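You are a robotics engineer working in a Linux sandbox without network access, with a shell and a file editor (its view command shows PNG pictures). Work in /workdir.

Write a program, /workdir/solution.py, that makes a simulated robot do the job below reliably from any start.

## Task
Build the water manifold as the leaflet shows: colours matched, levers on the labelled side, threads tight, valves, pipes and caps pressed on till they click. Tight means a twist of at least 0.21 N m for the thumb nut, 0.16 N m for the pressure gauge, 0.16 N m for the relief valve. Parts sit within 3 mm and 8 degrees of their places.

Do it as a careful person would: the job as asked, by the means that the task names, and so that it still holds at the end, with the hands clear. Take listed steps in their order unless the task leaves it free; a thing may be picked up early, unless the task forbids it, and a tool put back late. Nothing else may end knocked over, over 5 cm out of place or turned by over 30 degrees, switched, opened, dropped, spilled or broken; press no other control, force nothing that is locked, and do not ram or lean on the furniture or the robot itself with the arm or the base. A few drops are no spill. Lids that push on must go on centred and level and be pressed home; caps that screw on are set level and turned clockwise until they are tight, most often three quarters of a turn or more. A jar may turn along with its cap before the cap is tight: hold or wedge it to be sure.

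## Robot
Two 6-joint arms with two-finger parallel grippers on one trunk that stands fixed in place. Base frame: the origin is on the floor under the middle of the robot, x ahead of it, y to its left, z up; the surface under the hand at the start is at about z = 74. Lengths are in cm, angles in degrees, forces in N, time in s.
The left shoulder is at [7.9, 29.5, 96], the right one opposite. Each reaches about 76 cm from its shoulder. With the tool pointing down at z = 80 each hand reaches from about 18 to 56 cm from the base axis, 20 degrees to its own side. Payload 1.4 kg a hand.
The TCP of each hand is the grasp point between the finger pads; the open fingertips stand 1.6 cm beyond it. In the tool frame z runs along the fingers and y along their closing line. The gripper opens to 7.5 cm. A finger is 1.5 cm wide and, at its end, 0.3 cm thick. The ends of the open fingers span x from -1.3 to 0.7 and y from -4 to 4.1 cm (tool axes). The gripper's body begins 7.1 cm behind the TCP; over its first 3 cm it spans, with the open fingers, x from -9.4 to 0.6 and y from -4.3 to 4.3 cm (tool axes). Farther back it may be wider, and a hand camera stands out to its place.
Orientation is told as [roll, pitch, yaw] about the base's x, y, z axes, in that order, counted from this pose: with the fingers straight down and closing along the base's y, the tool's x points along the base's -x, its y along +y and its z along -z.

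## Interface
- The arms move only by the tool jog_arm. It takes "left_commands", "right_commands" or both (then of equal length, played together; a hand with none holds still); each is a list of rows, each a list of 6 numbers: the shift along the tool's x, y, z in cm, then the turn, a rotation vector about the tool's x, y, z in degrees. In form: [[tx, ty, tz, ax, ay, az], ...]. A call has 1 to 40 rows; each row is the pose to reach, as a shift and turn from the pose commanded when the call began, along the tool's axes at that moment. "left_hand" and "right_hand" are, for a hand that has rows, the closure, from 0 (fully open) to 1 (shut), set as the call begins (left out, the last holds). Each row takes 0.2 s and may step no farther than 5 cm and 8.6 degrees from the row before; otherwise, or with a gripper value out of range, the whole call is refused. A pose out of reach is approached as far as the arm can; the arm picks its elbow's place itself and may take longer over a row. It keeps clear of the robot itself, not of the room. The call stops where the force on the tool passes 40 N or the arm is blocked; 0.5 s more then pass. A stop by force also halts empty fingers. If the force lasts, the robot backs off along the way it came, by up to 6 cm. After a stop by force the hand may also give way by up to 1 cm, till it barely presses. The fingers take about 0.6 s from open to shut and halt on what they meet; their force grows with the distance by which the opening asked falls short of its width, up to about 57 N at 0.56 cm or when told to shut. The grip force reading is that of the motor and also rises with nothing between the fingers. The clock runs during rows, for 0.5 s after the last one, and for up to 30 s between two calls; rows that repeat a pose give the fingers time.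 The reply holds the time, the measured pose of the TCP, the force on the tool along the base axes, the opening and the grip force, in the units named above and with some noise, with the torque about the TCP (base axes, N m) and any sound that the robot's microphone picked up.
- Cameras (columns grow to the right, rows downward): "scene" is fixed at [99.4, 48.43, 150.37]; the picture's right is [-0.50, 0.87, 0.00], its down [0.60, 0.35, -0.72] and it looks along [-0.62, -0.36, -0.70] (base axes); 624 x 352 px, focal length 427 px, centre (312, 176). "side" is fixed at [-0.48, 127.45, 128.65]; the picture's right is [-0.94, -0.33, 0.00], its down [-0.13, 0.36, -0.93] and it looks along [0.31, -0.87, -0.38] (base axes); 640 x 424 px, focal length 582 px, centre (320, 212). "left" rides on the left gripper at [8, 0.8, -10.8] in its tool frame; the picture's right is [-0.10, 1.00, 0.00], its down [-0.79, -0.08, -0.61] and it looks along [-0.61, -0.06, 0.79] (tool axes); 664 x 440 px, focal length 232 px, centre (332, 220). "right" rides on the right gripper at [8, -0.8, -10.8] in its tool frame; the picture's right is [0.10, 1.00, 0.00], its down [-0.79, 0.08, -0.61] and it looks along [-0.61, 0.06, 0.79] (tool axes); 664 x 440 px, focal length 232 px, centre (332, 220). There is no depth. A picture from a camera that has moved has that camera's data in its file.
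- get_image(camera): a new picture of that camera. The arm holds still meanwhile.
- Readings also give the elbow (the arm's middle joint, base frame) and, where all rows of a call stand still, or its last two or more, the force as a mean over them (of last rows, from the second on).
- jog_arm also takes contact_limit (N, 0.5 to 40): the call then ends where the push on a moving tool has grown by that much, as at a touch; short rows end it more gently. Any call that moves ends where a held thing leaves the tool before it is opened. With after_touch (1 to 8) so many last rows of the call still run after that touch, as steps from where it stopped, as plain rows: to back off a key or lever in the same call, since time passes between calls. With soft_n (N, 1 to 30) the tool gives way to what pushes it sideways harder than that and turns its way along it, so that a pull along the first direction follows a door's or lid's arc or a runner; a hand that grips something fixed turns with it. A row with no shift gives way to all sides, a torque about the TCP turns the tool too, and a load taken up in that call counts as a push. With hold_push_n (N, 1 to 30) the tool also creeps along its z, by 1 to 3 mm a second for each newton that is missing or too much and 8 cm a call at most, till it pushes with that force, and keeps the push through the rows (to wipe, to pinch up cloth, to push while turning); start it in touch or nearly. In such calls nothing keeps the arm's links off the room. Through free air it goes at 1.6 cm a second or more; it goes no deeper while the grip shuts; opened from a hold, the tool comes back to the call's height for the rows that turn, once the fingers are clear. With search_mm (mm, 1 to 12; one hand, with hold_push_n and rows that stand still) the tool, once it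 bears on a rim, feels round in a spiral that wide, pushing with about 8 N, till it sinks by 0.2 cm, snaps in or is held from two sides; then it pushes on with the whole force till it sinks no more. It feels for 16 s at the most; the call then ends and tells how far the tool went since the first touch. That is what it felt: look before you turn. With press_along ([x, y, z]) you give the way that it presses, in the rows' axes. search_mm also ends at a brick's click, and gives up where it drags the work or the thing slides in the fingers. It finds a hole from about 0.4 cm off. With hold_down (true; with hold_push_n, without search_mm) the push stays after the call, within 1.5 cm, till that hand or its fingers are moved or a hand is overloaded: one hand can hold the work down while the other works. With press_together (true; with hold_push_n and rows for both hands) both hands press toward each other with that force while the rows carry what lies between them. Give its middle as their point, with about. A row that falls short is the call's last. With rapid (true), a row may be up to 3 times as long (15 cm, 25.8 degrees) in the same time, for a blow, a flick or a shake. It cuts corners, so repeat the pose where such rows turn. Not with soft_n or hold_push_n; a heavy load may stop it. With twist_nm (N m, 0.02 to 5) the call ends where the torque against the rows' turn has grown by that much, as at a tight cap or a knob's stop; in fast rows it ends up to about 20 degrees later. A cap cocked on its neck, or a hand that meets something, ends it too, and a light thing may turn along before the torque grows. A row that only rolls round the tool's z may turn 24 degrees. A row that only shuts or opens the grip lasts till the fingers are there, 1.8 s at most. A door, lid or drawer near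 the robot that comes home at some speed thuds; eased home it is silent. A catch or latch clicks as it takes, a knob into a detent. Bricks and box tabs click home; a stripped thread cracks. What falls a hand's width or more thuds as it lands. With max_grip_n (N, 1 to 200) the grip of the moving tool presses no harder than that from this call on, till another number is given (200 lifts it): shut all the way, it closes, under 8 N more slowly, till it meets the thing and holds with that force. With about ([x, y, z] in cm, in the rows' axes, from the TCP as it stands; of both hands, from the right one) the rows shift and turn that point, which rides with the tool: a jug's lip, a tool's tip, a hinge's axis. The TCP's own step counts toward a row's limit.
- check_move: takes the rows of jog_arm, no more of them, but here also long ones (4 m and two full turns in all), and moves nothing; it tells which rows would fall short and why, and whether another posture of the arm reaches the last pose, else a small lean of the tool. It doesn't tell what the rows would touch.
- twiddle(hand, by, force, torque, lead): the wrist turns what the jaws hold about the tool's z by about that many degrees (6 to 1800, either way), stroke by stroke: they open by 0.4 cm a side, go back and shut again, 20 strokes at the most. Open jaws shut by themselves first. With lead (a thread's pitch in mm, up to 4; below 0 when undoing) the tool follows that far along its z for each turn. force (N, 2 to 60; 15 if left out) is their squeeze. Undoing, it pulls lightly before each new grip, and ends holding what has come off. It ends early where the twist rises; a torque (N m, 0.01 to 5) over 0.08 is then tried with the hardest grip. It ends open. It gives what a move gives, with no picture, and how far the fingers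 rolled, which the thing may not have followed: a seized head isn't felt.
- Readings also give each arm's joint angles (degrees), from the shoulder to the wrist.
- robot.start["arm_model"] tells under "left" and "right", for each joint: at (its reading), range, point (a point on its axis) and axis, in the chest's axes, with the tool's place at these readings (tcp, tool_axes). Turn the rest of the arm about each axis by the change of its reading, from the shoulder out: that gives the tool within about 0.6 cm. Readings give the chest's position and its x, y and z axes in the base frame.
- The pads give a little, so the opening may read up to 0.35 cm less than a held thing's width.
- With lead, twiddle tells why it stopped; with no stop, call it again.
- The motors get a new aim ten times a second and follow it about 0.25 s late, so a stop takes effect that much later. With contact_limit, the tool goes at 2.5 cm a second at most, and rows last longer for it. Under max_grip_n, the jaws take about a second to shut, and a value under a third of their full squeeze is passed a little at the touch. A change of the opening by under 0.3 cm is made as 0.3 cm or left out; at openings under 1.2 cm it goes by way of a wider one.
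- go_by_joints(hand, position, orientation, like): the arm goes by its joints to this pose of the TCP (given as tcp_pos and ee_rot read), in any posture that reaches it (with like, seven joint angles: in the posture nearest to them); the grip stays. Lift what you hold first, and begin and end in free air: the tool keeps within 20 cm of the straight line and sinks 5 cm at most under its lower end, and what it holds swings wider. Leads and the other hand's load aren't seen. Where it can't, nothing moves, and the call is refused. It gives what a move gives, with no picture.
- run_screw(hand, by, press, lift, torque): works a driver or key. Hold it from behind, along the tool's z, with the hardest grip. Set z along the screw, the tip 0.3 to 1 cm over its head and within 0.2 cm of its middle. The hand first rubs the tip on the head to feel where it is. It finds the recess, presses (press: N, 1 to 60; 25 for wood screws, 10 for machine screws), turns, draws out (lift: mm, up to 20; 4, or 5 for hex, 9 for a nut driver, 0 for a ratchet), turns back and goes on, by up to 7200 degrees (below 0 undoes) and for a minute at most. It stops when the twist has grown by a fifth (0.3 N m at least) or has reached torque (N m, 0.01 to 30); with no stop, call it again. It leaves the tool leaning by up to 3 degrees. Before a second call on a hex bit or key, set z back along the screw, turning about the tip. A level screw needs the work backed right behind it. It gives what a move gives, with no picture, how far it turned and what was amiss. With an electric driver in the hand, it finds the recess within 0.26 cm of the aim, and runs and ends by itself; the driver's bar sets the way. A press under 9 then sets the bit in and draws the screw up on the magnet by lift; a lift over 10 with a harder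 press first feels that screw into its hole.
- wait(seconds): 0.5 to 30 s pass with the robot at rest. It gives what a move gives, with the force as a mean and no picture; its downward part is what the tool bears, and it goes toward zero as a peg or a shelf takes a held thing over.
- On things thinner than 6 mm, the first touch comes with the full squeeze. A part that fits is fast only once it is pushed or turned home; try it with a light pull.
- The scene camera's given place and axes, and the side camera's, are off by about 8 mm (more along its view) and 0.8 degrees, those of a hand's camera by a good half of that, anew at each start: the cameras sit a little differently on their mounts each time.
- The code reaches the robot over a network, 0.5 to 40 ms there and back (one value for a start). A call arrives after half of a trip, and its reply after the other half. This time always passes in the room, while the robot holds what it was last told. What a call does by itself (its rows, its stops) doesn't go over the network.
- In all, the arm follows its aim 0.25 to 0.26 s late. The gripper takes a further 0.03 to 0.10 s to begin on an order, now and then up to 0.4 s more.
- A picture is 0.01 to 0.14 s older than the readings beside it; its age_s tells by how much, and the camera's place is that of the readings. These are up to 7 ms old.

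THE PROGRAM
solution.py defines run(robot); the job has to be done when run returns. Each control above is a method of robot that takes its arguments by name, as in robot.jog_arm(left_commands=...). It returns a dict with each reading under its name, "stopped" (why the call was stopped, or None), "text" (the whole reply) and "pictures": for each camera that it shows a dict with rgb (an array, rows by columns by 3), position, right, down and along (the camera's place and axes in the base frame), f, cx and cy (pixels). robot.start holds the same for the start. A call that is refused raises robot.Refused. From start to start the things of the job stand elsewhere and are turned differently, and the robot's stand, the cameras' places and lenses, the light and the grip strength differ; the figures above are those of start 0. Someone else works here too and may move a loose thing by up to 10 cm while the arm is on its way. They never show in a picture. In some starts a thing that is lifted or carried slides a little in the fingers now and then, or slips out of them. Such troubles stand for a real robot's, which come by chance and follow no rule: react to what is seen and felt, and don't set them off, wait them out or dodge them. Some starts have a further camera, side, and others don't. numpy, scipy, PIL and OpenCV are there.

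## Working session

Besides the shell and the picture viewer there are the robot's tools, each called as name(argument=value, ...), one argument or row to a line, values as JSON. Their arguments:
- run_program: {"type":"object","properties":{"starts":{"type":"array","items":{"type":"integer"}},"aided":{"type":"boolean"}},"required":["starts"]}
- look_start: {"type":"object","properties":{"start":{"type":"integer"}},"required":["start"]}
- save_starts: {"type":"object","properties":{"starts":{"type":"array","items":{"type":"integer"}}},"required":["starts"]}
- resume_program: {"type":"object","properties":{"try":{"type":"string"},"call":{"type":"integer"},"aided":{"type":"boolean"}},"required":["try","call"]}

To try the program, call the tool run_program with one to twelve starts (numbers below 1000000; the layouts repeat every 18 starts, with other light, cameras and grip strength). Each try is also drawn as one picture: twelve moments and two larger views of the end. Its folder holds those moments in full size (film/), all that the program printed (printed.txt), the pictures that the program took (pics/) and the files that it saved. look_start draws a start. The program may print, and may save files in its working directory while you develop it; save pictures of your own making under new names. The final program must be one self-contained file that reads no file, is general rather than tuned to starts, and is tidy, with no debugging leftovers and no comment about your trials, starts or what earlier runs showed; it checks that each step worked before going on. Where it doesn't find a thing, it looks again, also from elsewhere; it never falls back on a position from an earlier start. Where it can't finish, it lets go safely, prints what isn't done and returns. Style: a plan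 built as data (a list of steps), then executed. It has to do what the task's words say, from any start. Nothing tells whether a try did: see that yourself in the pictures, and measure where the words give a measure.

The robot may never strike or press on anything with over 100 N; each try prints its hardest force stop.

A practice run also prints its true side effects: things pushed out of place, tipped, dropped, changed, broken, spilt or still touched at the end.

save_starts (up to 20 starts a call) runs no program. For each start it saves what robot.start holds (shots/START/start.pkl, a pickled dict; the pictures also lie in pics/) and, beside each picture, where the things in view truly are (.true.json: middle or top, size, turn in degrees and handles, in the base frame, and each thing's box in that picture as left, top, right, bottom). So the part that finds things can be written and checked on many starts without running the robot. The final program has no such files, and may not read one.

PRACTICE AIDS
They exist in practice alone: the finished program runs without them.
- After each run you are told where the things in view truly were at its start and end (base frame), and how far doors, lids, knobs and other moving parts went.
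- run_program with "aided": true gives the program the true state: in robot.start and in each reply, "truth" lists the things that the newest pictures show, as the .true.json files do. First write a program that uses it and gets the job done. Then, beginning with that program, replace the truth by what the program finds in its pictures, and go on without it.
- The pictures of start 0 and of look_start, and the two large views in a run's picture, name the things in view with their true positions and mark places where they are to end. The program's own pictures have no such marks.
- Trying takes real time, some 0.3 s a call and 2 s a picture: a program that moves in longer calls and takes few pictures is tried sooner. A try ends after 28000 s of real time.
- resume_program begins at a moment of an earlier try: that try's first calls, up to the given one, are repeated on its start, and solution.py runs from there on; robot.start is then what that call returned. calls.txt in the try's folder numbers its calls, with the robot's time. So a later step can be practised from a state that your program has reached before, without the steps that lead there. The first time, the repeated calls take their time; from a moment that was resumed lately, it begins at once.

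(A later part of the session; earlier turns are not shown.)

run_program(
  starts=[52,53,55,56,57,59,61,63,69,54,58,65],
  aided=true,
)

```text
start 52: the program ran to its end; ended at 2170 s after 1595 calls; force stops 0; side effects: none; picture: runs/030_start52/film.png
truly, at the start (base frame, cm): mounting plate middle [40.5, -1.0, 76.7], turned -90.0 degrees; manifold bar middle [22.9, 0.3, 76.1], turned -98.0 degrees; spacer sleeve middle [36.5, 40.6, 75.5], turned -102.0 degrees; spacer sleeve middle [35.6, 46.9, 75.1], turned -72.0 degrees; thumb nut middle [34.9, 33.6, 75.2], turned -71.0 degrees; thumb nut middle [24.6, 28.9, 75.2], turned 105.0 degrees; blue lever valve middle [45.0, 36.1, 75.6], turned 179.0 degrees; blue pipe middle [43.5, -30.7, 77.8], turned -90.0 degrees; test cap middle [36.0, -25.1, 75.5], turned -90.0 degrees; red lever valve middle [43.5, 42.9, 76.9], turned 160.0 degrees; red pipe middle [30.8, -41.0, 75.3], turned 29.0 degrees; test cap middle [24.7, -24.9, 75.5], turned -115.0 degrees; white lever valve middle [42.5, 23.1, 76.9], turned -90.0 degrees; white pipe middle [43.5, -25.1, 77.8], turned -90.0 degrees; test cap middle [36.0, -36.3, 75.5], turned -90.0 degrees; green lever valve middle [51.1, 35.1, 75.0], turned 168.0 degrees
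truly, at the end (base frame, cm): mounting plate middle [40.3, -1.1, 76.7], turned -90.0 degrees; manifold bar middle [39.0, -1.0, 79.2], turned -90.0 degrees; spacer sleeve middle [40.4, 14.1, 76.0], turned -145.0 degrees; spacer sleeve middle [40.2, -16.4, 76.0], turned -177.0 degrees; thumb nut middle [40.3, 14.1, 78.3], turned -143.0 degrees; thumb nut middle [40.2, -16.3, 78.3], turned -17.0 degrees; blue lever valve middle [39.7, 5.8, 82.4], turned -90.0 degrees; blue pipe middle [40.2, 5.8, 86.9], turned -16.0 degrees; test cap middle [40.2, 5.8, 90.1], turned -75.0 degrees; red lever valve middle [39.7, 1.3, 82.4], turned -90.0 degrees; red pipe middle [40.2, 1.3, 86.9], turned 136.0 degrees; test cap middle [40.2, 1.3, 90.1], turned -145.0 degrees; white lever valve middle [39.6, -3.2, 82.4], turned -90.0 degrees; white pipe middle [40.2, -3.2, 86.9], turned -75.0 degrees; test cap middle [40.2, -3.2, 90.1], turned -31.0 degrees; green lever valve middle [39.6, -7.8, 82.4], turned -88.0 degrees
pipe 2: the red pipe is not home yet

start 53: the program ran to its end; ended at 2510 s after 1916 calls; force stops 0; side effects: none; picture: runs/030_start53/film.png
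truly, at the start (base frame, cm): mounting plate middle [40.5, -1.0, 76.7], turned -90.0 degrees; manifold bar middle [24.7, -1.6, 76.1], turned -93.0 degrees; spacer sleeve middle [21.7, 40.3, 75.5], turned 38.0 degrees; spacer sleeve middle [31.3, 31.6, 75.5], turned 34.0 degrees; thumb nut middle [30.0, 40.5, 75.2], turned 174.0 degrees; thumb nut middle [23.7, 27.6, 75.2], turned -150.0 degrees; blue lever valve middle [45.4, 31.4, 75.4], turned -171.0 degrees; blue pipe middle [43.5, -30.7, 77.8], turned -90.0 degrees; test cap middle [36.0, -25.1, 75.5], turned -90.0 degrees; red lever valve middle [51.5, 38.6, 75.0], turned 3.0 degrees; red pipe middle [27.8, -49.1, 74.9], turned -117.0 degrees; test cap middle [29.1, -33.2, 75.5], turned 26.0 degrees; white lever valve middle [54.9, 26.2, 75.0], turned -8.0 degrees; white pipe middle [43.5, -25.1, 77.8], turned -90.0 degrees; test cap middle [36.0, -36.3, 75.5], turned -90.0 degrees; green lever valve middle [38.6, 34.6, 75.4], turned -117.0 degrees
truly, at the end (base frame, cm): mounting plate middle [40.3, -1.0, 76.7], turned -89.0 degrees; manifold bar middle [39.0, -0.9, 79.2], turned -90.0 degrees; spacer sleeve middle [40.5, -16.2, 76.0], turned -37.0 degrees; spacer sleeve middle [40.2, 14.2, 76.0], turned 5.0 degrees; thumb nut middle [40.4, -16.2, 78.3], turned -91.0 degrees; thumb nut middle [40.1, 14.2, 78.3], turned -109.0 degrees; blue lever valve middle [39.6, 5.9, 82.4], turned -90.0 degrees; blue pipe middle [40.2, 5.9, 86.9], turned -43.0 degrees; test cap middle [40.2, 5.9, 90.1], turned -58.0 degrees; red lever valve middle [39.7, 1.4, 82.4], turned -88.0 degrees; red pipe middle [40.2, 1.4, 86.9], turned 1.0 degrees; test cap middle [40.2, 1.4, 90.1], turned 119.0 degrees; white lever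 valve middle [39.7, -3.1, 82.4], turned -89.0 degrees; white pipe middle [40.2, -3.1, 86.9], turned -57.0 degrees; test cap middle [40.2, -3.1, 90.1], turned -27.0 degrees; green lever valve middle [39.7, -7.6, 82.4], turned -90.0 degrees
spacer at the far end: the fingers do not get down to the spacer sleeve
spacer at the far end: the fingers do not get down to the spacer sleeve
spacer at the far end: the fingers do not get down to the spacer sleeve
spacer at the far end: the left arm was stopped: a row fell short
spacer at the far end: the left arm was stopped: a row fell short
spacer at the far end: the fingers do not get down to the spacer sleeve
valve 4: the green lever valve is not where it was

start 55: the program ran to its end; ended at 2568 s after 1915 calls; force stops 0; side effects: none; picture: runs/030_start55/film.png
truly, at the start (base frame, cm): mounting plate middle [35.5, -1.0, 76.7], turned -90.0 degrees; manifold bar middle [19.0, -1.6, 76.1], turned -90.0 degrees; spacer sleeve middle [18.2, 46.2, 75.1], turned 6.0 degrees; spacer sleeve middle [19.4, 41.5, 75.5], turned 74.0 degrees; thumb nut middle [31.3, 40.3, 75.2], turned 115.0 degrees; thumb nut middle [27.3, 32.7, 75.2], turned -155.0 degrees; blue lever valve middle [37.5, 28.7, 76.9], turned -90.0 degrees; blue pipe middle [38.5, -30.7, 77.8], turned -90.0 degrees; test cap middle [31.0, -25.1, 75.5], turned -90.0 degrees; red lever valve middle [36.1, 35.5, 75.4], turned -89.0 degrees; red pipe middle [35.5, -49.4, 74.9], turned -87.0 degrees; test cap middle [26.4, -40.9, 75.5], turned 89.0 degrees; white lever valve middle [37.5, 23.1, 76.9], turned -90.0 degrees; white pipe middle [38.5, -25.1, 77.8], turned -90.0 degrees; test cap middle [31.0, -36.3, 75.5], turned -90.0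 degrees; green lever valve middle [49.3, 37.7, 75.0], turned 16.0 degrees
truly, at the end (base frame, cm): mounting plate middle [35.3, -0.9, 76.7], turned -89.0 degrees; manifold bar middle [34.2, -1.0, 79.2], turned -89.0 degrees; spacer sleeve middle [35.5, -16.2, 76.0], turned 102.0 degrees; spacer sleeve middle [35.2, 14.3, 76.0], turned 37.0 degrees; thumb nut middle [35.5, -16.1, 78.3], turned -129.0 degrees; thumb nut middle [35.2, 14.3, 78.3], turned -115.0 degrees; blue lever valve middle [34.7, 5.7, 82.4], turned -90.0 degrees; blue pipe middle [35.3, 5.7, 86.9], turned -27.0 degrees; test cap middle [30.8, -24.9, 75.5], turned -91.0 degrees; red lever valve middle [34.8, 1.2, 82.4], turned -88.0 degrees; red pipe middle [20.0, 7.1, 74.9], turned 65.0 degrees; test cap middle [26.1, -40.7, 75.5], turned 89.0 degrees; white lever valve middle [34.8, -3.3, 82.4], turned -89.0 degrees; white pipe middle [35.4, -3.3, 86.9], turned -56.0 degrees; test cap middle [30.7, -36.1, 75.5], turned -91.0 degrees; green lever valve middle [34.9, -7.8, 82.4], turned -90.0 degrees
spacer at the inlet end: the spacer sleeve is not where it was
relief valve: the relief valve had to be pushed into the open first
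relief valve: the relief valve is not where it was
pipe 2: the red pipe is not home yet
pipe 2: the red pipe is not where it was
pipe 2: the red pipe is not where it was
pipe 2: the red pipe is not on its place
pipe 2: no hand can get at the red pipe
pipe 2: no hand can get at the red pipe
pipe 2: no hand can get at the red pipe
pipe 2: no hand can get at the red pipe
pipe 2: no hand can get at the red pipe
pipe 2: no hand can get at the red pipe
pipe 2: no hand can get at the red pipe
pipe 2: no hand can get at the red pipe

start 56: the program ran to its end; ended at 2550 s after 2007 calls; force stops 0; side effects: none; picture: runs/030_start56/film.png
truly, at the start (base frame, cm): mounting plate middle [45.5, 9.0, 76.7], turned -90.0 degrees; manifold bar middle [28.1, 7.8, 76.1], turned -96.0 degrees; spacer sleeve middle [30.0, 39.3, 75.5], turned -118.0 degrees; spacer sleeve middle [36.3, 43.0, 75.5], turned -61.0 degrees; thumb nut middle [39.5, 55.4, 74.8], turned -109.0 degrees; thumb nut middle [39.0, 35.5, 75.2], turned -90.0 degrees; blue lever valve middle [43.3, 49.5, 75.4], turned 137.0 degrees; blue pipe middle [48.5, -20.7, 77.8], turned -90.0 degrees; test cap middle [41.0, -15.1, 75.5], turned -90.0 degrees; red lever valve middle [51.2, 45.1, 75.4], turned -177.0 degrees; red pipe middle [35.5, -34.2, 75.3], turned -87.0 degrees; test cap middle [35.4, -29.9, 75.5], turned -6.0 degrees; white lever valve middle [59.7, 39.4, 75.0], turned -125.0 degrees; white pipe middle [48.5, -15.1, 77.8], turned -90.0 degrees; test cap middle [43.9, -29.6, 75.5], turned 58.0 degrees; green lever valve middle [43.0, 43.2, 75.4], turned -80.0 degrees
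truly, at the end (base frame, cm): mounting plate middle [45.9, 9.1, 76.7], turned -89.0 degrees; manifold bar middle [44.7, 9.0, 79.2], turned -89.0 degrees; spacer sleeve middle [46.1, -6.2, 76.0], turned 143.0 degrees; spacer sleeve middle [45.7, 24.2, 76.0], turned -86.0 degrees; thumb nut middle [46.1, -6.1, 78.3], turned 90.0 degrees; thumb nut middle [45.7, 24.3, 78.3], turned -45.0 degrees; blue lever valve middle [45.2, 15.8, 82.4], turned -88.0 degrees; blue pipe middle [45.8, 15.8, 86.9], turned -13.0 degrees; test cap middle [45.8, 15.8, 90.1], turned -23.0 degrees; red lever valve middle [45.3, 11.3, 82.4], turned -88.0 degrees; red pipe middle [45.8, 11.3, 86.9], turned 63.0 degrees; test cap middle [45.9, 6.8, 90.1], turned 73.0 degrees; white lever valve middle [45.3, 6.8, 82.4], turned -90.0 degrees; white pipe middle [45.9, 6.8, 86.9], turned -27.0 degrees; test cap middle [45.8, 11.3, 90.1], turned 141.0 degrees; green lever valve middle [45.4, 2.3, 82.4], turned -88.0 degrees
valve 1: the fingers do not get down to the blue lever valve
pipe 2: the red pipe does not find its way in

start 57: the program ran to its end; ended at 2335 s after 1746 calls; force stops 0; side effects: none; picture: runs/030_start57/film.png
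truly, at the start (base frame, cm): mounting plate middle [35.5, -6.0, 76.7], turned -90.0 degrees; manifold bar middle [19.6, -5.0, 76.1], turned -90.0 degrees; spacer sleeve middle [24.5, 43.0, 75.1], turned -113.0 degrees; spacer sleeve middle [26.1, 25.8, 75.5], turned 10.0 degrees; thumb nut middle [28.0, 34.1, 75.2], turned -22.0 degrees; thumb nut middle [29.0, 20.5, 75.2], turned -90.0 degrees; blue lever valve middle [46.8, 27.7, 75.0], turned 95.0 degrees; blue pipe middle [38.5, -35.7, 77.8], turned -90.0 degrees; test cap middle [26.7, -44.8, 75.5], turned -115.0 degrees; red lever valve middle [37.5, 34.9, 76.9], turned -90.0 degrees; red pipe middle [22.8, -54.2, 74.9], turned -87.0 degrees; test cap middle [31.0, -35.7, 75.5], turned -90.0 degrees; white lever valve middle [37.5, 18.1, 76.9], turned -90.0 degrees; white pipe middle [38.5, -30.1, 77.8], turned -90.0 degrees; test cap middle [31.6, -45.1, 75.5], turned 19.0 degrees; green lever valve middle [39.0, 30.3, 76.9], turned -71.0 degrees
truly, at the end (base frame, cm): mounting plate middle [44.5, 14.1, 76.7], turned -85.0 degrees; manifold bar middle [43.2, 13.9, 79.2], turned -85.0 degrees; spacer sleeve middle [45.8, -1.1, 76.0], turned 102.0 degrees; spacer sleeve middle [43.2, 29.2, 76.0], turned 15.0 degrees; thumb nut middle [45.8, -1.0, 78.3], turned 179.0 degrees; thumb nut middle [43.1, 29.2, 78.3], turned -113.0 degrees; blue lever valve middle [43.2, 20.7, 82.4], turned -85.0 degrees; blue pipe middle [43.8, 20.7, 86.9], turned 53.0 degrees; test cap middle [44.6, 11.8, 90.1], turned 11.0 degrees; red lever valve middle [43.6, 16.2, 82.4], turned -84.0 degrees; red pipe middle [44.2, 16.2, 86.9], turned 140.0 degrees; test cap middle [43.8, 20.7, 90.1], turned 23.0 degrees; white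 lever valve middle [44.1, 12.0, 82.4], turned -111.0 degrees; white pipe middle [44.6, 11.8, 86.9], turned -40.0 degrees; test cap middle [44.2, 16.2, 90.1], turned 95.0 degrees; green lever valve middle [44.4, 7.2, 82.4], turned -85.0 degrees
pipe 1: the left arm was stopped: a row fell short
pipe 1: the right arm cannot reach [42.8 21.3 94.3]
pipe 2: the red pipe is not home yet
pipe 3: the white pipe is not home yet
cap 2: the test cap is not where it was

start 59: the program ran to its end; ended at 3001 s after 2095 calls; force stops 0; side effects: none; picture: runs/030_start59/film.png
truly, at the start (base frame, cm): mounting plate middle [35.5, 9.0, 76.7], turned -90.0 degrees; manifold bar middle [21.0, 7.7, 76.1], turned -95.0 degrees; spacer sleeve middle [24.7, 46.1, 75.5], turned 42.0 degrees; spacer sleeve middle [18.1, 47.4, 75.5], turned -154.0 degrees; thumb nut middle [15.6, 56.9, 74.8], turned -54.0 degrees; thumb nut middle [18.6, 40.2, 75.2], turned -75.0 degrees; blue lever valve middle [40.7, 42.8, 75.4], turned 57.0 degrees; blue pipe middle [38.5, -20.7, 77.8], turned -90.0 degrees; test cap middle [33.1, -29.6, 75.5], turned 39.0 degrees; red lever valve middle [46.5, 53.3, 75.0], turned 2.0 degrees; red pipe middle [29.2, -39.7, 74.9], turned 45.0 degrees; test cap middle [31.0, -20.7, 75.5], turned -90.0 degrees; white lever valve middle [47.1, 39.2, 75.0], turned -73.0 degrees; white pipe middle [38.5, -15.1, 77.8], turned -90.0 degrees; test cap middle [24.1, -21.3, 75.5], turned -11.0 degrees; green lever valve middle [34.9, 46.4, 75.4], turned 9.0 degrees
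truly, at the end (base frame, cm): mounting plate middle [35.6, 9.0, 76.7], turned -90.0 degrees; manifold bar middle [34.3, 8.9, 79.2], turned -90.0 degrees; spacer sleeve middle [35.6, 24.2, 76.0], turned 51.0 degrees; spacer sleeve middle [35.6, -6.3, 76.0], turned -111.0 degrees; thumb nut middle [35.6, -6.2, 78.3], turned 142.0 degrees; thumb nut middle [35.6, 24.2, 78.3], turned 1.0 degrees; blue lever valve middle [35.0, 15.7, 82.4], turned -90.0 degrees; blue pipe middle [35.6, 15.7, 86.9], turned -5.0 degrees; test cap middle [33.1, -29.6, 75.5], turned 39.0 degrees; red lever valve middle [35.0, 11.2, 82.4], turned -89.0 degrees; red pipe middle [35.5, 11.2, 86.9], turned 150.0 degrees; test cap middle [31.0, -20.7, 75.5], turned -90.0 degrees; white lever valve middle [35.0, 6.7, 82.4], turned -91.0 degrees; white pipe middle [35.5, 6.7, 86.9], turned -54.0 degrees; test cap middle [24.2, -21.2, 75.5], turned -11.0 degrees; green lever valve middle [35.0, 2.2, 82.4], turned -89.0 degrees
spacer at the inlet end: the spacer sleeve is not where it was
valve 1: the fingers do not get down to the blue lever valve
valve 1: the fingers do not get down to the blue lever valve
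valve 3: the white lever valve is not where it was
valve 3: the white lever valve is not where it was
valve 3: the white lever valve is not where it was
pipe 2: the red pipe is not home yet
pipe 4: the green pipe had to be pushed into the open first
pipe 4: the green pipe is not on its place
pipe 4: no green pipe is to be seen
pipe 4: no green pipe is to be seen

start 61: the program ran to its end; ended at 2565 s after 1936 calls; force stops 0; side effects: none; picture: runs/030_start61/film.png
truly, at the start (base frame, cm): mounting plate middle [50.5, 14.0, 76.7], turned -90.0 degrees; manifold bar middle [33.7, 15.5, 76.1], turned -86.0 degrees; spacer sleeve middle [37.6, 50.8, 75.5], turned -40.0 degrees; spacer sleeve middle [34.4, 45.9, 75.5], turned -159.0 degrees; thumb nut middle [44.7, 56.0, 75.2], turned 164.0 degrees; thumb nut middle [44.0, 47.5, 75.2], turned -125.0 degrees; blue lever valve middle [52.5, 43.7, 76.9], turned -90.0 degrees; blue pipe middle [53.5, -15.7, 77.8], turned -90.0 degrees; test cap middle [46.0, -10.1, 75.5], turned -90.0 degrees; red lever valve middle [55.5, 55.7, 75.4], turned 139.0 degrees; red pipe middle [58.9, -36.3, 74.9], turned 169.0 degrees; test cap middle [37.2, -8.2, 75.5], turned -6.0 degrees; white lever valve middle [63.5, 43.0, 75.0], turned 117.0 degrees; white pipe middle [53.5, -10.1, 77.8], turned -90.0 degrees; test cap middle [46.0, -21.3, 75.5], turned -90.0 degrees; green lever valve middle [61.6, 54.1, 75.0], turned 89.0 degrees
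truly, at the end (base frame, cm): mounting plate middle [50.5, 13.9, 76.7], turned -90.0 degrees; manifold bar middle [49.3, 14.0, 79.2], turned -89.0 degrees; spacer sleeve middle [50.7, -1.3, 76.0], turned -97.0 degrees; spacer sleeve middle [50.5, 29.1, 76.0], turned 169.0 degrees; thumb nut middle [50.6, -1.3, 78.3], turned 62.0 degrees; thumb nut middle [50.4, 29.1, 78.3], turned -113.0 degrees; blue lever valve middle [49.9, 20.8, 82.4], turned -90.0 degrees; blue pipe middle [50.5, 20.8, 86.9], turned -136.0 degrees; test cap middle [50.6, 20.8, 90.1], turned 15.0 degrees; red lever valve middle [50.0, 16.3, 82.4], turned -89.0 degrees; red pipe middle [50.5, 16.3, 86.9], turned 120.0 degrees; test cap middle [36.7, -8.1, 75.5], turned -5.0 degrees; white lever valve middle [50.0, 11.8, 82.4], turned -89.0 degrees; white pipe middle [50.6, 11.8, 86.9], turned -21.0 degrees; test cap middle [45.7, -21.1, 75.5], turned -89.0 degrees; green lever valve middle [50.1, 7.3, 82.4], turned -89.0 degrees
spacer at the far end: the spacer sleeve is not where it was
pipe 1: the blue pipe does not find its way in
pipe 1: the blue pipe is not home yet
pipe 4: the green pipe is not home yet
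cap 2: no hand can get at the test cap
cap 2: no hand can get at the test cap
cap 2: no hand can get at the test cap
cap 2: no hand can get at the test cap
cap 3: no hand can get at the test cap
cap 3: no hand can get at the test cap
cap 3: no hand can get at the test cap
cap 3: no hand can get at the test cap
cap 4: no hand can get at the test cap
cap 4: no hand can get at the test cap
cap 4: no hand can get at the test cap
cap 4: no hand can get at the test cap
cap 2: no hand can get at the test cap
cap 2: no hand can get at the test cap
cap 2: no hand can get at the test cap
cap 2: no hand can get at the test cap
cap 3: no hand can get at the test cap
cap 3: no hand can get at the test cap
cap 3: no hand can get at the test cap
cap 3: no hand can get at the test cap
cap 4: no hand can get at the test cap
cap 4: no hand can get at the test cap
cap 4: no hand can get at the test cap
cap 4: no hand can get at the test cap
cap 2: no hand can get at the test cap
cap 2: no hand can get at the test cap
cap 2: no hand can get at the test cap
cap 2: no hand can get at the test cap
cap 3: no hand can get at the test cap
cap 3: no hand can get at the test cap
cap 3: no hand can get at the test cap
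cap 3: no hand can get at the test cap
cap 4: no hand can get at the test cap
cap 4: no hand can get at the test cap
cap 4: no hand can get at the test cap
cap 4: no hand can get at the test cap

start 63: the program ran to its end; ended at 2809 s after 2117 calls; force stops 0; side effects: none; picture: runs/030_start63/film.png
truly, at the start (base frame, cm): mounting plate middle [35.5, -6.0, 76.7], turned -90.0 degrees; manifold bar middle [19.6, -6.5, 76.1], turned -88.0 degrees; spacer sleeve middle [19.2, 29.8, 75.5], turned 138.0 degrees; spacer sleeve middle [21.5, 20.5, 75.5], turned -90.0 degrees; thumb nut middle [26.8, 34.5, 75.2], turned 131.0 degrees; thumb nut middle [26.9, 27.6, 75.2], turned 153.0 degrees; blue lever valve middle [40.2, 37.3, 76.9], turned 115.0 degrees; blue pipe middle [38.5, -35.7, 77.8], turned -90.0 degrees; test cap middle [31.0, -30.1, 75.5], turned -90.0 degrees; red lever valve middle [46.1, 30.4, 75.0], turned -174.0 degrees; red pipe middle [33.3, -47.0, 75.3], turned -114.0 degrees; test cap middle [47.5, -44.2, 75.1], turned 162.0 degrees; white lever valve middle [37.5, 18.1, 76.9], turned -90.0 degrees; white pipe middle [38.5, -30.1, 77.8], turned -90.0 degrees; test cap middle [31.0, -41.3, 75.5], turned -90.0 degrees; green lever valve middle [32.6, 29.1, 75.4], turned 105.0 degrees
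truly, at the end (base frame, cm): mounting plate middle [35.5, -6.0, 76.7], turned -90.0 degrees; manifold bar middle [34.2, -6.1, 79.2], turned -90.0 degrees; spacer sleeve middle [35.5, -21.2, 76.0], turned 104.0 degrees; spacer sleeve middle [35.6, 9.1, 76.0], turned -76.0 degrees; thumb nut middle [35.4, -21.2, 78.3], turned -54.0 degrees; thumb nut middle [35.6, 9.2, 78.3], turned 157.0 degrees; blue lever valve middle [34.9, 0.6, 82.4], turned -89.0 degrees; blue pipe middle [35.4, 0.6, 86.9], turned -29.0 degrees; test cap middle [35.4, 0.6, 90.1], turned -47.0 degrees; red lever valve middle [34.9, -3.8, 82.4], turned -91.0 degrees; red pipe middle [35.4, -3.9, 86.9], turned -133.0 degrees; test cap middle [35.4, -8.4, 90.1], turned -139.0 degrees; white lever valve middle [34.8, -8.4, 82.4], turned -89.0 degrees; white pipe middle [35.4, -8.4, 86.9], turned -46.0 degrees; test cap middle [35.4, -3.9, 90.1], turned -17.0 degrees; green lever valve middle [34.8, -12.9, 82.4], turned -91.0 degrees
relief valve: the relief valve is not where it was
valve 4: the green lever valve slipped out of the right hand
valve 4: the left arm was stopped: a row fell short
valve 4: the green lever valve had to be pushed into the open first
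pipe 2: the red pipe is not home yet
pipe 4: the green pipe is not home yet

start 69: the program ran to its end; ended at 2767 s after 2193 calls; force stops 0; side effects: none; picture: runs/030_start69/film.png
truly, at the start (base frame, cm): mounting plate middle [45.5, -1.0, 76.7], turned -90.0 degrees; manifold bar middle [28.4, -1.8, 76.1], turned -82.0 degrees; spacer sleeve middle [28.3, 32.3, 75.5], turned -47.0 degrees; spacer sleeve middle [29.6, 25.1, 75.5], turned 94.0 degrees; thumb nut middle [29.2, 41.5, 75.2], turned 101.0 degrees; thumb nut middle [35.2, 45.5, 74.8], turned 128.0 degrees; blue lever valve middle [44.5, 34.8, 75.4], turned 129.0 degrees; blue pipe middle [55.8, -38.4, 74.9], turned -6.0 degrees; test cap middle [41.0, -25.1, 75.5], turned -90.0 degrees; red lever valve middle [56.8, 39.7, 75.0], turned -18.0 degrees; red pipe middle [36.5, -50.5, 74.9], turned 91.0 degrees; test cap middle [35.1, -30.0, 75.5], turned -7.0 degrees; white lever valve middle [58.8, 32.5, 75.0], turned -94.0 degrees; white pipe middle [48.5, -25.1, 77.8], turned -90.0 degrees; test cap middle [40.4, -40.8, 75.5], turned 92.0 degrees; green lever valve middle [44.4, 42.8, 76.9], turned 160.0 degrees
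truly, at the end (base frame, cm): mounting plate middle [45.4, -1.0, 76.7], turned -90.0 degrees; manifold bar middle [44.2, -1.1, 79.2], turned -90.0 degrees; spacer sleeve middle [45.4, -16.2, 76.0], turned 160.0 degrees; spacer sleeve middle [45.5, 14.2, 76.0], turned 34.0 degrees; thumb nut middle [45.4, 14.2, 78.3], turned 103.0 degrees; thumb nut middle [45.4, -16.2, 78.3], turned -88.0 degrees; blue lever valve middle [44.9, 5.6, 82.4], turned -89.0 degrees; blue pipe middle [45.4, 5.6, 86.9], turned 6.0 degrees; test cap middle [45.4, 5.6, 90.1], turned -46.0 degrees; red lever valve middle [44.9, 1.1, 82.4], turned -90.0 degrees; red pipe middle [45.4, 1.1, 86.9], turned 130.0 degrees; test cap middle [45.4, 1.1, 90.1], turned 67.0 degrees; white lever valve middle [44.8, -3.4, 82.4], turned -91.0 degrees; white pipe middle [45.4, -3.4, 86.9], turned -62.0 degrees; test cap middle [45.4, -3.4, 90.1], turned 135.0 degrees; green lever valve middle [44.8, -7.9, 82.4], turned -91.0 degrees
thumb nut at the far end: the thumb nut does not find its way in
valve 3: the white lever valve is not where it was
valve 3: the white lever valve is not where it was
valve 3: the white lever valve is not where it was
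pipe 1: the blue pipe is not home yet
pipe 2: the red pipe is not home yet

start 54: the program ran to its end; ended at 1476 s after 1129 calls; force stops 0; side effects: none; picture: runs/030_start54/film.png
truly, at the start (base frame, cm): mounting plate middle [45.5, 4.0, 76.7], turned -90.0 degrees; manifold bar middle [28.7, 3.0, 76.1], turned -82.0 degrees; spacer sleeve middle [34.3, 53.0, 75.1], turned -124.0 degrees; spacer sleeve middle [39.8, 52.7, 75.1], turned 149.0 degrees; thumb nut middle [31.5, 46.4, 75.2], turned -84.0 degrees; thumb nut middle [29.4, 37.6, 75.2], turned 178.0 degrees; blue lever valve middle [56.5, 39.4, 75.0], turned -8.0 degrees; blue pipe middle [48.5, -25.7, 77.8], turned -90.0 degrees; test cap middle [41.0, -20.1, 75.5], turned -90.0 degrees; red lever valve middle [42.7, 43.4, 75.4], turned 85.0 degrees; red pipe middle [45.1, -47.8, 74.9], turned -139.0 degrees; test cap middle [41.0, -25.7, 75.5], turned -90.0 degrees; white lever valve middle [47.5, 28.1, 76.9], turned -90.0 degrees; white pipe middle [48.5, -20.1, 77.8], turned -90.0 degrees; test cap middle [41.0, -31.3, 75.5], turned -90.0 degrees; green lever valve middle [44.7, 38.4, 75.4], turned -9.0 degrees
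truly, at the end (base frame, cm): mounting plate middle [45.5, 4.0, 76.7], turned -90.0 degrees; manifold bar middle [28.5, 3.0, 76.1], turned -82.0 degrees; spacer sleeve middle [34.3, 53.0, 75.1], turned -124.0 degrees; spacer sleeve middle [34.5, 13.1, 75.1], turned 160.0 degrees; thumb nut middle [31.5, 46.4, 75.2], turned -84.0 degrees; thumb nut middle [25.5, -0.5, 75.1], turned -91.0 degrees; blue lever valve middle [56.5, 39.4, 75.0], turned -8.0 degrees; blue pipe middle [42.2, 3.9, 78.3], turned 57.0 degrees; test cap middle [32.5, 4.4, 75.3], turned -58.0 degrees; red lever valve middle [37.1, 35.9, 76.9], turned -93.0 degrees; red pipe middle [45.1, -47.8, 74.9], turned -139.0 degrees; test cap middle [35.9, 8.5, 75.1], turned 92.0 degrees; white lever valve middle [47.5, 28.1, 76.9], turned -90.0 degrees; white pipe middle [48.5, -20.1, 77.8], turned -90.0 degrees; test cap middle [41.0, -31.3, 75.5], turned -90.0 degrees; green lever valve middle [44.7, 38.4, 75.5], turned -9.0 degrees

start 58: the program ran to its end; ended at 1521 s after 1123 calls; force stops 0; side effects: none; picture: runs/030_start58/film.png
truly, at the start (base frame, cm): mounting plate middle [35.5, -1.0, 76.7], turned -90.0 degrees; manifold bar middle [18.4, -1.0, 76.1], turned -91.0 degrees; spacer sleeve middle [20.2, 26.5, 75.5], turned -2.0 degrees; spacer sleeve middle [23.8, 33.7, 75.5], turned 100.0 degrees; thumb nut middle [29.0, 46.8, 74.8], turned -33.0 degrees; thumb nut middle [31.5, 34.2, 75.2], turned 156.0 degrees; blue lever valve middle [49.8, 32.4, 75.0], turned 39.0 degrees; blue pipe middle [38.5, -30.7, 77.8], turned -90.0 degrees; test cap middle [31.0, -25.1, 75.5], turned -90.0 degrees; red lever valve middle [46.5, 42.4, 75.0], turned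 -7.0 degrees; red pipe middle [28.3, -52.0, 74.9], turned 96.0 degrees; test cap middle [31.0, -30.7, 75.5], turned -90.0 degrees; white lever valve middle [46.5, 23.8, 75.0], turned -160.0 degrees; white pipe middle [38.5, -25.1, 77.8], turned -90.0 degrees; test cap middle [18.0, -40.0, 75.5], turned 147.0 degrees; green lever valve middle [40.3, 31.4, 75.4], turned -138.0 degrees
truly, at the end (base frame, cm): mounting plate middle [35.5, -1.0, 76.7], turned -90.0 degrees; manifold bar middle [18.2, -1.0, 76.1], turned -90.0 degrees; spacer sleeve middle [24.4, 12.3, 75.1], turned 101.0 degrees; spacer sleeve middle [23.8, 33.7, 75.5], turned 100.0 degrees; thumb nut middle [29.0, 46.8, 74.8], turned -33.0 degrees; thumb nut middle [27.6, 1.3, 74.8], turned 139.0 degrees; blue lever valve middle [49.8, 32.4, 75.0], turned 39.0 degrees; blue pipe middle [35.2, -1.1, 78.3], turned -6.0 degrees; test cap middle [25.9, 7.9, 75.1], turned -106.0 degrees; red lever valve middle [31.6, 30.8, 76.9], turned -96.0 degrees; red pipe middle [28.3, -52.0, 74.9], turned 96.0 degrees; test cap middle [31.8, 8.1, 76.0], turned -94.0 degrees; white lever valve middle [46.5, 23.8, 75.0], turned -160.0 degrees; white pipe middle [38.5, -25.1, 77.8], turned -90.0 degrees; test cap middle [18.0, -40.0, 75.5], turned 147.0 degrees; green lever valve middle [40.2, 31.4, 75.5], turned -138.0 degrees

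start 65: the program ran to its end; ended at 1860 s after 1410 calls; force stops 0; side effects: none; picture: runs/030_start65/film.png
truly, at the start (base frame, cm): mounting plate middle [50.5, 4.0, 76.7], turned -90.0 degrees; manifold bar middle [36.1, 3.4, 76.1], turned -91.0 degrees; spacer sleeve middle [36.3, 46.8, 75.5], turned 93.0 degrees; spacer sleeve middle [31.6, 52.1, 75.1], turned -19.0 degrees; thumb nut middle [34.3, 36.7, 75.2], turned -156.0 degrees; thumb nut middle [40.0, 53.2, 74.8], turned 59.0 degrees; blue lever valve middle [48.5, 45.7, 75.4], turned -112.0 degrees; blue pipe middle [61.5, -34.2, 74.9], turned 13.0 degrees; test cap middle [46.0, -20.1, 75.5], turned -90.0 degrees; red lever valve middle [62.0, 31.5, 75.0], turned -19.0 degrees; red pipe middle [40.0, -39.1, 75.3], turned -85.0 degrees; test cap middle [34.4, -28.9, 75.5], turned -4.0 degrees; white lever valve middle [52.5, 28.1, 76.9], turned -90.0 degrees; white pipe middle [53.5, -20.1, 77.8], turned -90.0 degrees; test cap middle [56.0, -36.0, 75.5], turned 128.0 degrees; green lever valve middle [56.7, 41.5, 75.5], turned -9.0 degrees
truly, at the end (base frame, cm): mounting plate middle [50.5, 4.0, 76.7], turned -90.0 degrees; manifold bar middle [36.1, 3.4, 76.1], turned -91.0 degrees; spacer sleeve middle [42.4, 14.4, 75.1], turned -31.0 degrees; spacer sleeve middle [31.6, 52.1, 75.1], turned -19.0 degrees; thumb nut middle [44.7, -2.8, 75.1], turned 162.0 degrees; thumb nut middle [40.0, 53.2, 74.8], turned 59.0 degrees; blue lever valve middle [49.4, 45.8, 75.5], turned -111.0 degrees; blue pipe middle [47.2, 4.3, 78.3], turned 117.0 degrees; test cap middle [42.1, 8.6, 75.1], turned 103.0 degrees; red lever valve middle [29.9, 4.0, 76.5], turned -91.0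 degrees; red pipe middle [40.0, -39.1, 75.3], turned -85.0 degrees; test cap middle [34.4, -28.9, 75.5], turned -4.0 degrees; white lever valve middle [53.9, 28.2, 76.9], turned -89.0 degrees; white pipe middle [53.5, -20.2, 77.8], turned -90.0 degrees; test cap middle [56.0, -36.0, 75.5], turned 128.0 degrees; green lever valve middle [57.7, 41.8, 75.5], turned -7.0 degrees
```

```bash
cd /workdir; echo > drops.txt; cat lg; for r in 52 53 55 56 57 59 61 63 69; do echo "== $r"; grep -E "TROUBLE|!!|END|TIME|GIVING|CRASH|survey" runs/030_start$r/dbg.txt | grep -v "no hand can" | cut -c1-170; done
```

```text
#!/bin/bash
# lg RUN from to [grep -v pattern]: log lines between two call numbers
awk -v a=$2 -v b=$3 '{n=$1; gsub(/[\[\]]/,"",n); if (n+0>=a && n+0<=b) print}' /workdir/runs/$1/dbg.txt | sed 's/; the commanded pose is now the measured one//; s/real .* sim/sim/; s/  */ /g; s/\[ /[/g' | grep -v "${4:-xxxx}" | cut -c1-${W:-170}
== 52
[120] survey 18 missing [] trays {1: array([-0.  , -5.75, 32.5 ]), -1: array([ -0.  ,  -5.  , -32.75])}
[380]    !! left stopped in row 5 (left hand): the torque grew by the amount asked; the commanded pose is now the measured one  [1.6 0.1 1.4]
[542]    !! right stopped in row 7 (right hand): the torque grew by the amount asked; the commanded pose is now the measured one  [-4.3  0.5 -0.5]
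[643]    !! right stopped in row 28 (right hand): the torque grew by the amount asked; the commanded pose is now the measured one  [4.8 6.7 1.9]
[746]    !! right stopped in row 20 (right hand): the torque grew by the amount asked; the commanded pose is now the measured one  [ 0.   1.8 -0.2]
[1219] TROUBLE pipe 2 the red pipe is not home yet 
[1595] checkpoint END real 3669 cpu 78 sim 2169.5 rss 215 done 19
== 53
[120] survey 18 missing ['thumb nut'] trays {1: array([ 3.  , -7.5 , 31.75]), -1: array([ -0. ,  -4.5, -33. ])}
[180] survey 18 missing [] trays {1: array([ 3.  , -7.5 , 31.75]), -1: array([ -0. ,  -4.5, -33. ])}
[239] TROUBLE spacer at the far end the fingers do not get down to the spacer sleeve 
[254] TROUBLE spacer at the far end the fingers do not get down to the spacer sleeve 
[266] TROUBLE spacer at the far end the fingers do not get down to the spacer sleeve 
[283] TROUBLE spacer at the far end the left arm was stopped: a row fell short 
[289] TROUBLE spacer at the far end the left arm was stopped: a row fell short 
[306] TROUBLE spacer at the far end the fingers do not get down to the spacer sleeve 
[627]    !! left stopped in row 5 (left hand): the torque grew by the amount asked; the commanded pose is now the measured one  [ 3.1 -0.5 -0.5]
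[826]    !! right stopped in row 6 (right hand): the torque grew by the amount asked; the commanded pose is now the measured one  [-4.4  0.1  0.3]
[899]    !! right stopped in row 5 (right hand): the torque grew by the amount asked; the commanded pose is now the measured one  [ 1.7  1.  -1.6]
[1021]    !! right stopped in row 21 (right hand): the torque grew by the amount asked; the commanded pose is now the measured one  [ 0.1  0.8 -0.3]
[1360] TROUBLE valve 4 the green lever valve is not where it was 
[1374] survey 4 missing [] trays {1: array([ 3.  , -7.5 , 31.75]), -1: array([ -0. ,  -4.5, -33. ])}
[1916] checkpoint END real 4017 cpu 100 sim 2509.6 rss 220 done 19
== 55
[120] survey 18 missing [] trays {1: array([-0.  , -8.  , 31.75]), -1: array([ -0.  ,  -2.75, -32.5 ])}
[124] TROUBLE spacer at the inlet end the spacer sleeve is not where it was 
[138] survey 4 missing [] trays {1: array([-0.  , -8.  , 31.75]), -1: array([ -0.  ,  -2.75, -32.5 ])}
[446]    !! left stopped in row 5 (left hand): the torque grew by the amount asked; the commanded pose is now the measured one  [1.9 0.1 1.2]
[680]    !! right stopped in row 6 (right hand): the torque grew by the amount asked; the commanded pose is now the measured one  [-1.9  1.2  0.6]
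[779]    !! left stopped in row 22 (left hand): the torque grew by the amount asked; the commanded pose is now the measured one  [-1.   0.3  0.7]
[805] TROUBLE relief valve the relief valve had to be pushed into the open first 
[821] survey 4 missing [] trays {1: array([-0.  , -8.  , 31.75]), -1: array([ -0.  ,  -2.75, -32.5 ])}
[863] TROUBLE relief valve the relief valve is not where it was 
[889] survey 6 missing [] trays {1: array([-0.  , -8.  , 31.75]), -1: array([ -0.  ,  -2.75, -32.5 ])}
[994]    !! right stopped in row 20 (right hand): the torque grew by the amount asked; the commanded pose is now the measured one  [ 0.4  0.  -0.5]
[1513]    !! right None heard: thud [0.2 0.4 0.2]
[1516] TROUBLE pipe 2 the red pipe is not home yet 
[1523] TROUBLE pipe 2 the red pipe is not where it was 
[1529] TROUBLE pipe 2 the red pipe is not where it was 
[1552] survey 6 missing [] trays {1: array([-0.73, -7.8 , 31.64]), -1: array([ -0.73,  -2.55, -32.61])}
[1724]    !! right None heard: thud [ 1.5 -0.4 -0.4]
[1730] TROUBLE pipe 2 the red pipe is not on its place 
[1751] survey 5 missing ['red pipe'] trays {1: array([-0.73, -7.8 , 31.64]), -1: array([ -0.73,  -2.55, -32.61])}
[1914] survey 18 missing [] trays {1: array([-0.73, -7.8 , 31.64]), -1: array([ -0.73,  -2.55, -32.61])}
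[1914] GIVING UP a step failed again and again
[1915] checkpoint END real 4125 cpu 130 sim 2568.2 rss 231 done 14
== 56
[120] survey 18 missing [] trays {1: array([-0.  , -7.75, 31.75]), -1: array([ -0.  ,  -3.25, -32.75])}
[552]    !! left stopped in row 7 (left hand): the torque grew by the amount asked; the commanded pose is now the measured one  [-2.5  1.3 -0.5]
[685]    !! left stopped in row 7 (left hand): the torque grew by the amount asked; the commanded pose is now the measured one  [ 4.3 -3.2  0.3]
[773]    !! left stopped in row 21 (left hand): the torque grew by the amount asked; the commanded pose is now the measured one  [ 2.2  0.5 -0.3]
[859]    !! right stopped in row 20 (right hand): the torque grew by the amount asked; the commanded pose is now the measured one  [0.3 0.  0.1]
[917] TROUBLE valve 1 the fingers do not get down to the blue lever valve 
[1526] TROUBLE pipe 2 the red pipe does not find its way in 
[2007] checkpoint END real 4459 cpu 95 sim 2550.3 rss 209 done 19
== 57
[120] survey 18 missing [] trays {1: array([-1.5, -6. , 32.5]), -1: array([ -0.  ,  -5.25, -32.5 ])}
[370]    !! left stopped in row 8 (left hand): the torque grew by the amount asked; the commanded pose is now the measured one  [ 0.7 -0.3  1. ]
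[553]    !! right stopped in row 7 (right hand): the torque grew by the amount asked; the commanded pose is now the measured one  [-2.7  0.4  0.6]
[629]    !! right stopped in row 18 (right hand): the torque grew by the amount asked; the commanded pose is now the measured one  [ 0.4  1.6 -0.1]
[691]    !! right stopped in row 20 (right hand): the torque grew by the amount asked; the commanded pose is now the measured one  [-0.4  0.7 -0.5]
[1046] TROUBLE pipe 1 the left arm was stopped: a row fell short 
[1069] TROUBLE pipe 1 the right arm cannot reach [42.8 21.3 94.3] 
[1178] TROUBLE pipe 2 the red pipe is not home yet 
[1278] TROUBLE pipe 3 the white pipe is not home yet 
[1486] TROUBLE cap 2 the test cap is not where it was 
[1494] survey 2 missing [] trays {1: array([ -6.49, -14.76,  12.3 ]), -1: array([ -4.99, -14.01, -52.7 ])}
[1746] checkpoint END real 3938 cpu 80 sim 2334.7 rss 219 done 19
== 59
[120] survey 18 missing ['white pipe'] trays {1: array([ 0.  , -5.25, 32.5 ]), -1: array([  1.5 ,  -5.25, -32.5 ])}
[180] survey 18 missing [] trays {1: array([ 0.  , -5.25, 32.5 ]), -1: array([  1.5 ,  -5.25, -32.5 ])}
[184] TROUBLE spacer at the inlet end the spacer sleeve is not where it was 
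[198] survey 4 missing [] trays {1: array([ 0.  , -5.25, 32.5 ]), -1: array([  1.5 ,  -5.25, -32.5 ])}
[431]    !! left stopped in row 9 (left hand): the torque grew by the amount asked; the commanded pose is now the measured one  [ 3.4  0.7 -0.5]
[552]    !! left stopped in row 9 (left hand): the torque grew by the amount asked; the commanded pose is now the measured one  [0.  0.  0.3]
[610]    !! left stopped in row 21 (left hand): the torque grew by the amount asked; the commanded pose is now the measured one  [ 0.4  1.2 -0.1]
[745]    !! right stopped in row 20 (right hand): the torque grew by the amount asked; the commanded pose is now the measured one  [-0.7 -0.6  0.2]
[781] TROUBLE valve 1 the fingers do not get down to the blue lever valve 
[802] TROUBLE valve 1 the fingers do not get down to the blue lever valve 
[1078] TROUBLE valve 3 the white lever valve is not where it was 
[1103] survey 7 missing [] trays {1: array([ 0.  , -5.25, 32.5 ]), -1: array([  1.5 ,  -5.25, -32.5 ])}
[1117] TROUBLE valve 3 the white lever valve is not where it was 
[1128] survey 3 missing [] trays {1: array([ 0.  , -5.25, 32.5 ]), -1: array([  1.5 ,  -5.25, -32.5 ])}
[1136] TROUBLE valve 3 the white lever valve is not where it was 
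[1155] survey 5 missing [] trays {1: array([ 0.  , -5.25, 32.5 ]), -1: array([  1.5 ,  -5.25, -32.5 ])}
[1488] TROUBLE pipe 2 the red pipe is not home yet 
[1599] TROUBLE pipe 4 the green pipe had to be pushed into the open first 
[1612] survey 3 missing [] trays {1: array([ 0.  , -5.25, 32.5 ]), -1: array([  1.5 ,  -5.25, -32.5 ])}
[1701] TROUBLE pipe 4 the green pipe is not on its place 
[1722] survey 5 missing ['green pipe'] trays {1: array([ 0.  , -5.25, 32.5 ]), -1: array([  1.5 ,  -5.25, -32.5 ])}
[1782] survey 18 missing ['green pipe'] trays {1: array([ 0.  , -5.25, 32.5 ]), -1: array([  1.5 ,  -5.25, -32.5 ])}
[1842] survey 18 missing ['green pipe'] trays {1: array([ 0.  , -5.25, 32.5 ]), -1: array([  1.5 ,  -5.25, -32.5 ])}
[1842] TROUBLE pipe 4 no green pipe is to be seen 
[1902] survey 18 missing ['green pipe'] trays {1: array([ 0.  , -5.25, 32.5 ]), -1: array([  1.5 ,  -5.25, -32.5 ])}
[1962] survey 18 missing ['green pipe'] trays {1: array([ 0.  , -5.25, 32.5 ]), -1: array([  1.5 ,  -5.25, -32.5 ])}
[2022] survey 18 missing ['green pipe'] trays {1: array([ 0.  , -5.25, 32.5 ]), -1: array([  1.5 ,  -5.25, -32.5 ])}
[2022] TROUBLE pipe 4 no green pipe is to be seen 
[2080]    !! right None heard: thud [ 2.3  1.3 -0.5]
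[2082] survey 18 missing ['green pipe'] trays {1: array([ 0.  , -5.25, 32.5 ]), -1: array([  1.5 ,  -5.25, -32.5 ])}
[2095] TIME UP
== 61
[120] survey 18 missing [] trays {1: array([ 0. , -5. , 32.5]), -1: array([  0.  ,  -6.  , -32.25])}
[170] TROUBLE spacer at the far end the spacer sleeve is not where it was 
[181] survey 3 missing [] trays {1: array([ 0. , -5. , 32.5]), -1: array([  0.  ,  -6.  , -32.25])}
[413]    !! left stopped in row 7 (left hand): the torque grew by the amount asked; the commanded pose is now the measured one  [5.9 2.3 0.2]
[612]    !! right stopped in row 6 (right hand): the torque grew by the amount asked; the commanded pose is now the measured one  [-5.7 -2.7 -0.6]
[628]    !! right stopped in row 6 (right hand): the torque grew by the amount asked; the commanded pose is now the measured one  [-3.7 -1.6 -1.8]
[704]    !! left stopped in row 20 (left hand): the torque grew by the amount asked; the commanded pose is now the measured one  [0.  0.5 0.3]
[781]    !! right stopped in row 23 (right hand): the torque grew by the amount asked; the commanded pose is now the measured one  [6.4 6.6 2.4]
[1488] TROUBLE pipe 1 the blue pipe does not find its way in 
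[1574] TROUBLE pipe 1 the blue pipe is not home yet 
[1814] TROUBLE pipe 4 the green pipe is not home yet 
[1935] GIVING UP a step failed again and again
[1936] checkpoint END real 4459 cpu 185 sim 2564.8 rss 215 done 16
== 63
[120] survey 18 missing [] trays {1: array([ 0. , -4.5, 33. ]), -1: array([  0. ,  -6.5, -32.5])}
[418]    !! left stopped in row 6 (left hand): the torque grew by the amount asked; the commanded pose is now the measured one  [ 2.1 -0.3  0.3]
[435]    !! left stopped in row 4 (left hand): the torque grew by the amount asked; the commanded pose is now the measured one  [ 2.3 -0.9  2. ]
[648]    !! right stopped in row 6 (right hand): the torque grew by the amount asked; the commanded pose is now the measured one  [-4.4  0.9  0.5]
[734]    !! right stopped in row 18 (right hand): the torque grew by the amount asked; the commanded pose is now the measured one  [-0.3 -0.4  0. ]
[824] TROUBLE relief valve the relief valve is not where it was 
[849] survey 6 missing [] trays {1: array([ 0. , -4.5, 33. ]), -1: array([  0. ,  -6.5, -32.5])}
[1018]    !! right stopped in row 20 (right hand): the torque grew by the amount asked; the commanded pose is now the measured one  [-0.5  1.3 -0.4]
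[1365]    !! right stopped in row 27 (right hand): the held thing left the tool; the commanded pose is now the measured one heard: thud [-0.2  0.4  0. ]
[1365] TROUBLE valve 4 the green lever valve slipped out of the right hand 
[1391] survey 6 missing [] trays {1: array([ 0. , -4.5, 33. ]), -1: array([  0. ,  -6.5, -32.5])}
[1405] TROUBLE valve 4 the left arm was stopped: a row fell short 
[1417] TROUBLE valve 4 the green lever valve had to be pushed into the open first 
[1439] survey 5 missing [] trays {1: array([ 0. , -4.5, 33. ]), -1: array([  0. ,  -6.5, -32.5])}
[1697] TROUBLE pipe 2 the red pipe is not home yet 
[1889] TROUBLE pipe 4 the green pipe is not home yet 
[2117] checkpoint END real 4454 cpu 149 sim 2808.7 rss 221 done 19
== 69
[120] survey 18 missing [] trays {1: array([ 0.  , -4.5 , 32.25]), -1: array([  0. ,  -6. , -32.5])}
[427]    !! left stopped in row 6 (left hand): the torque grew by the amount asked; the commanded pose is now the measured one  [ 4.7 -1.   1. ]
[445]    !! left stopped in row 5 (left hand): the torque grew by the amount asked; the commanded pose is now the measured one  [ 3.9 -0.8  0.5]
[715] TROUBLE thumb nut at the far end the thumb nut does not find its way in 
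[918]    !! right stopped in row 5 (right hand): the torque grew by the amount asked; the commanded pose is now the measured one  [-5.1  0.   0.2]
[997]    !! right stopped in row 17 (right hand): the torque grew by the amount asked; the commanded pose is now the measured one  [1.1 0.9 0.3]
[1131]    !! right stopped in row 17 (right hand): the torque grew by the amount asked; the commanded pose is now the measured one  [ 1.5  0.7 -0.9]
[1419] TROUBLE valve 3 the white lever valve is not where it was 
[1430] survey 3 missing [] trays {1: array([ 0.  , -4.5 , 32.25]), -1: array([  0. ,  -6. , -32.5])}
[1440] TROUBLE valve 3 the white lever valve is not where it was 
[1451] survey 3 missing [] trays {1: array([ 0.  , -4.5 , 32.25]), -1: array([  0. ,  -6. , -32.5])}
[1460] TROUBLE valve 3 the white lever valve is not where it was 
[1471] survey 3 missing [] trays {1: array([ 0.  , -4.5 , 32.25]), -1: array([  0. ,  -6. , -32.5])}
[1769] TROUBLE pipe 1 the blue pipe is not home yet 
[1844] TROUBLE pipe 2 the red pipe is not home yet 
[2193] checkpoint END real 4537 cpu 111 sim 2767.2 rss 213 done 19
```

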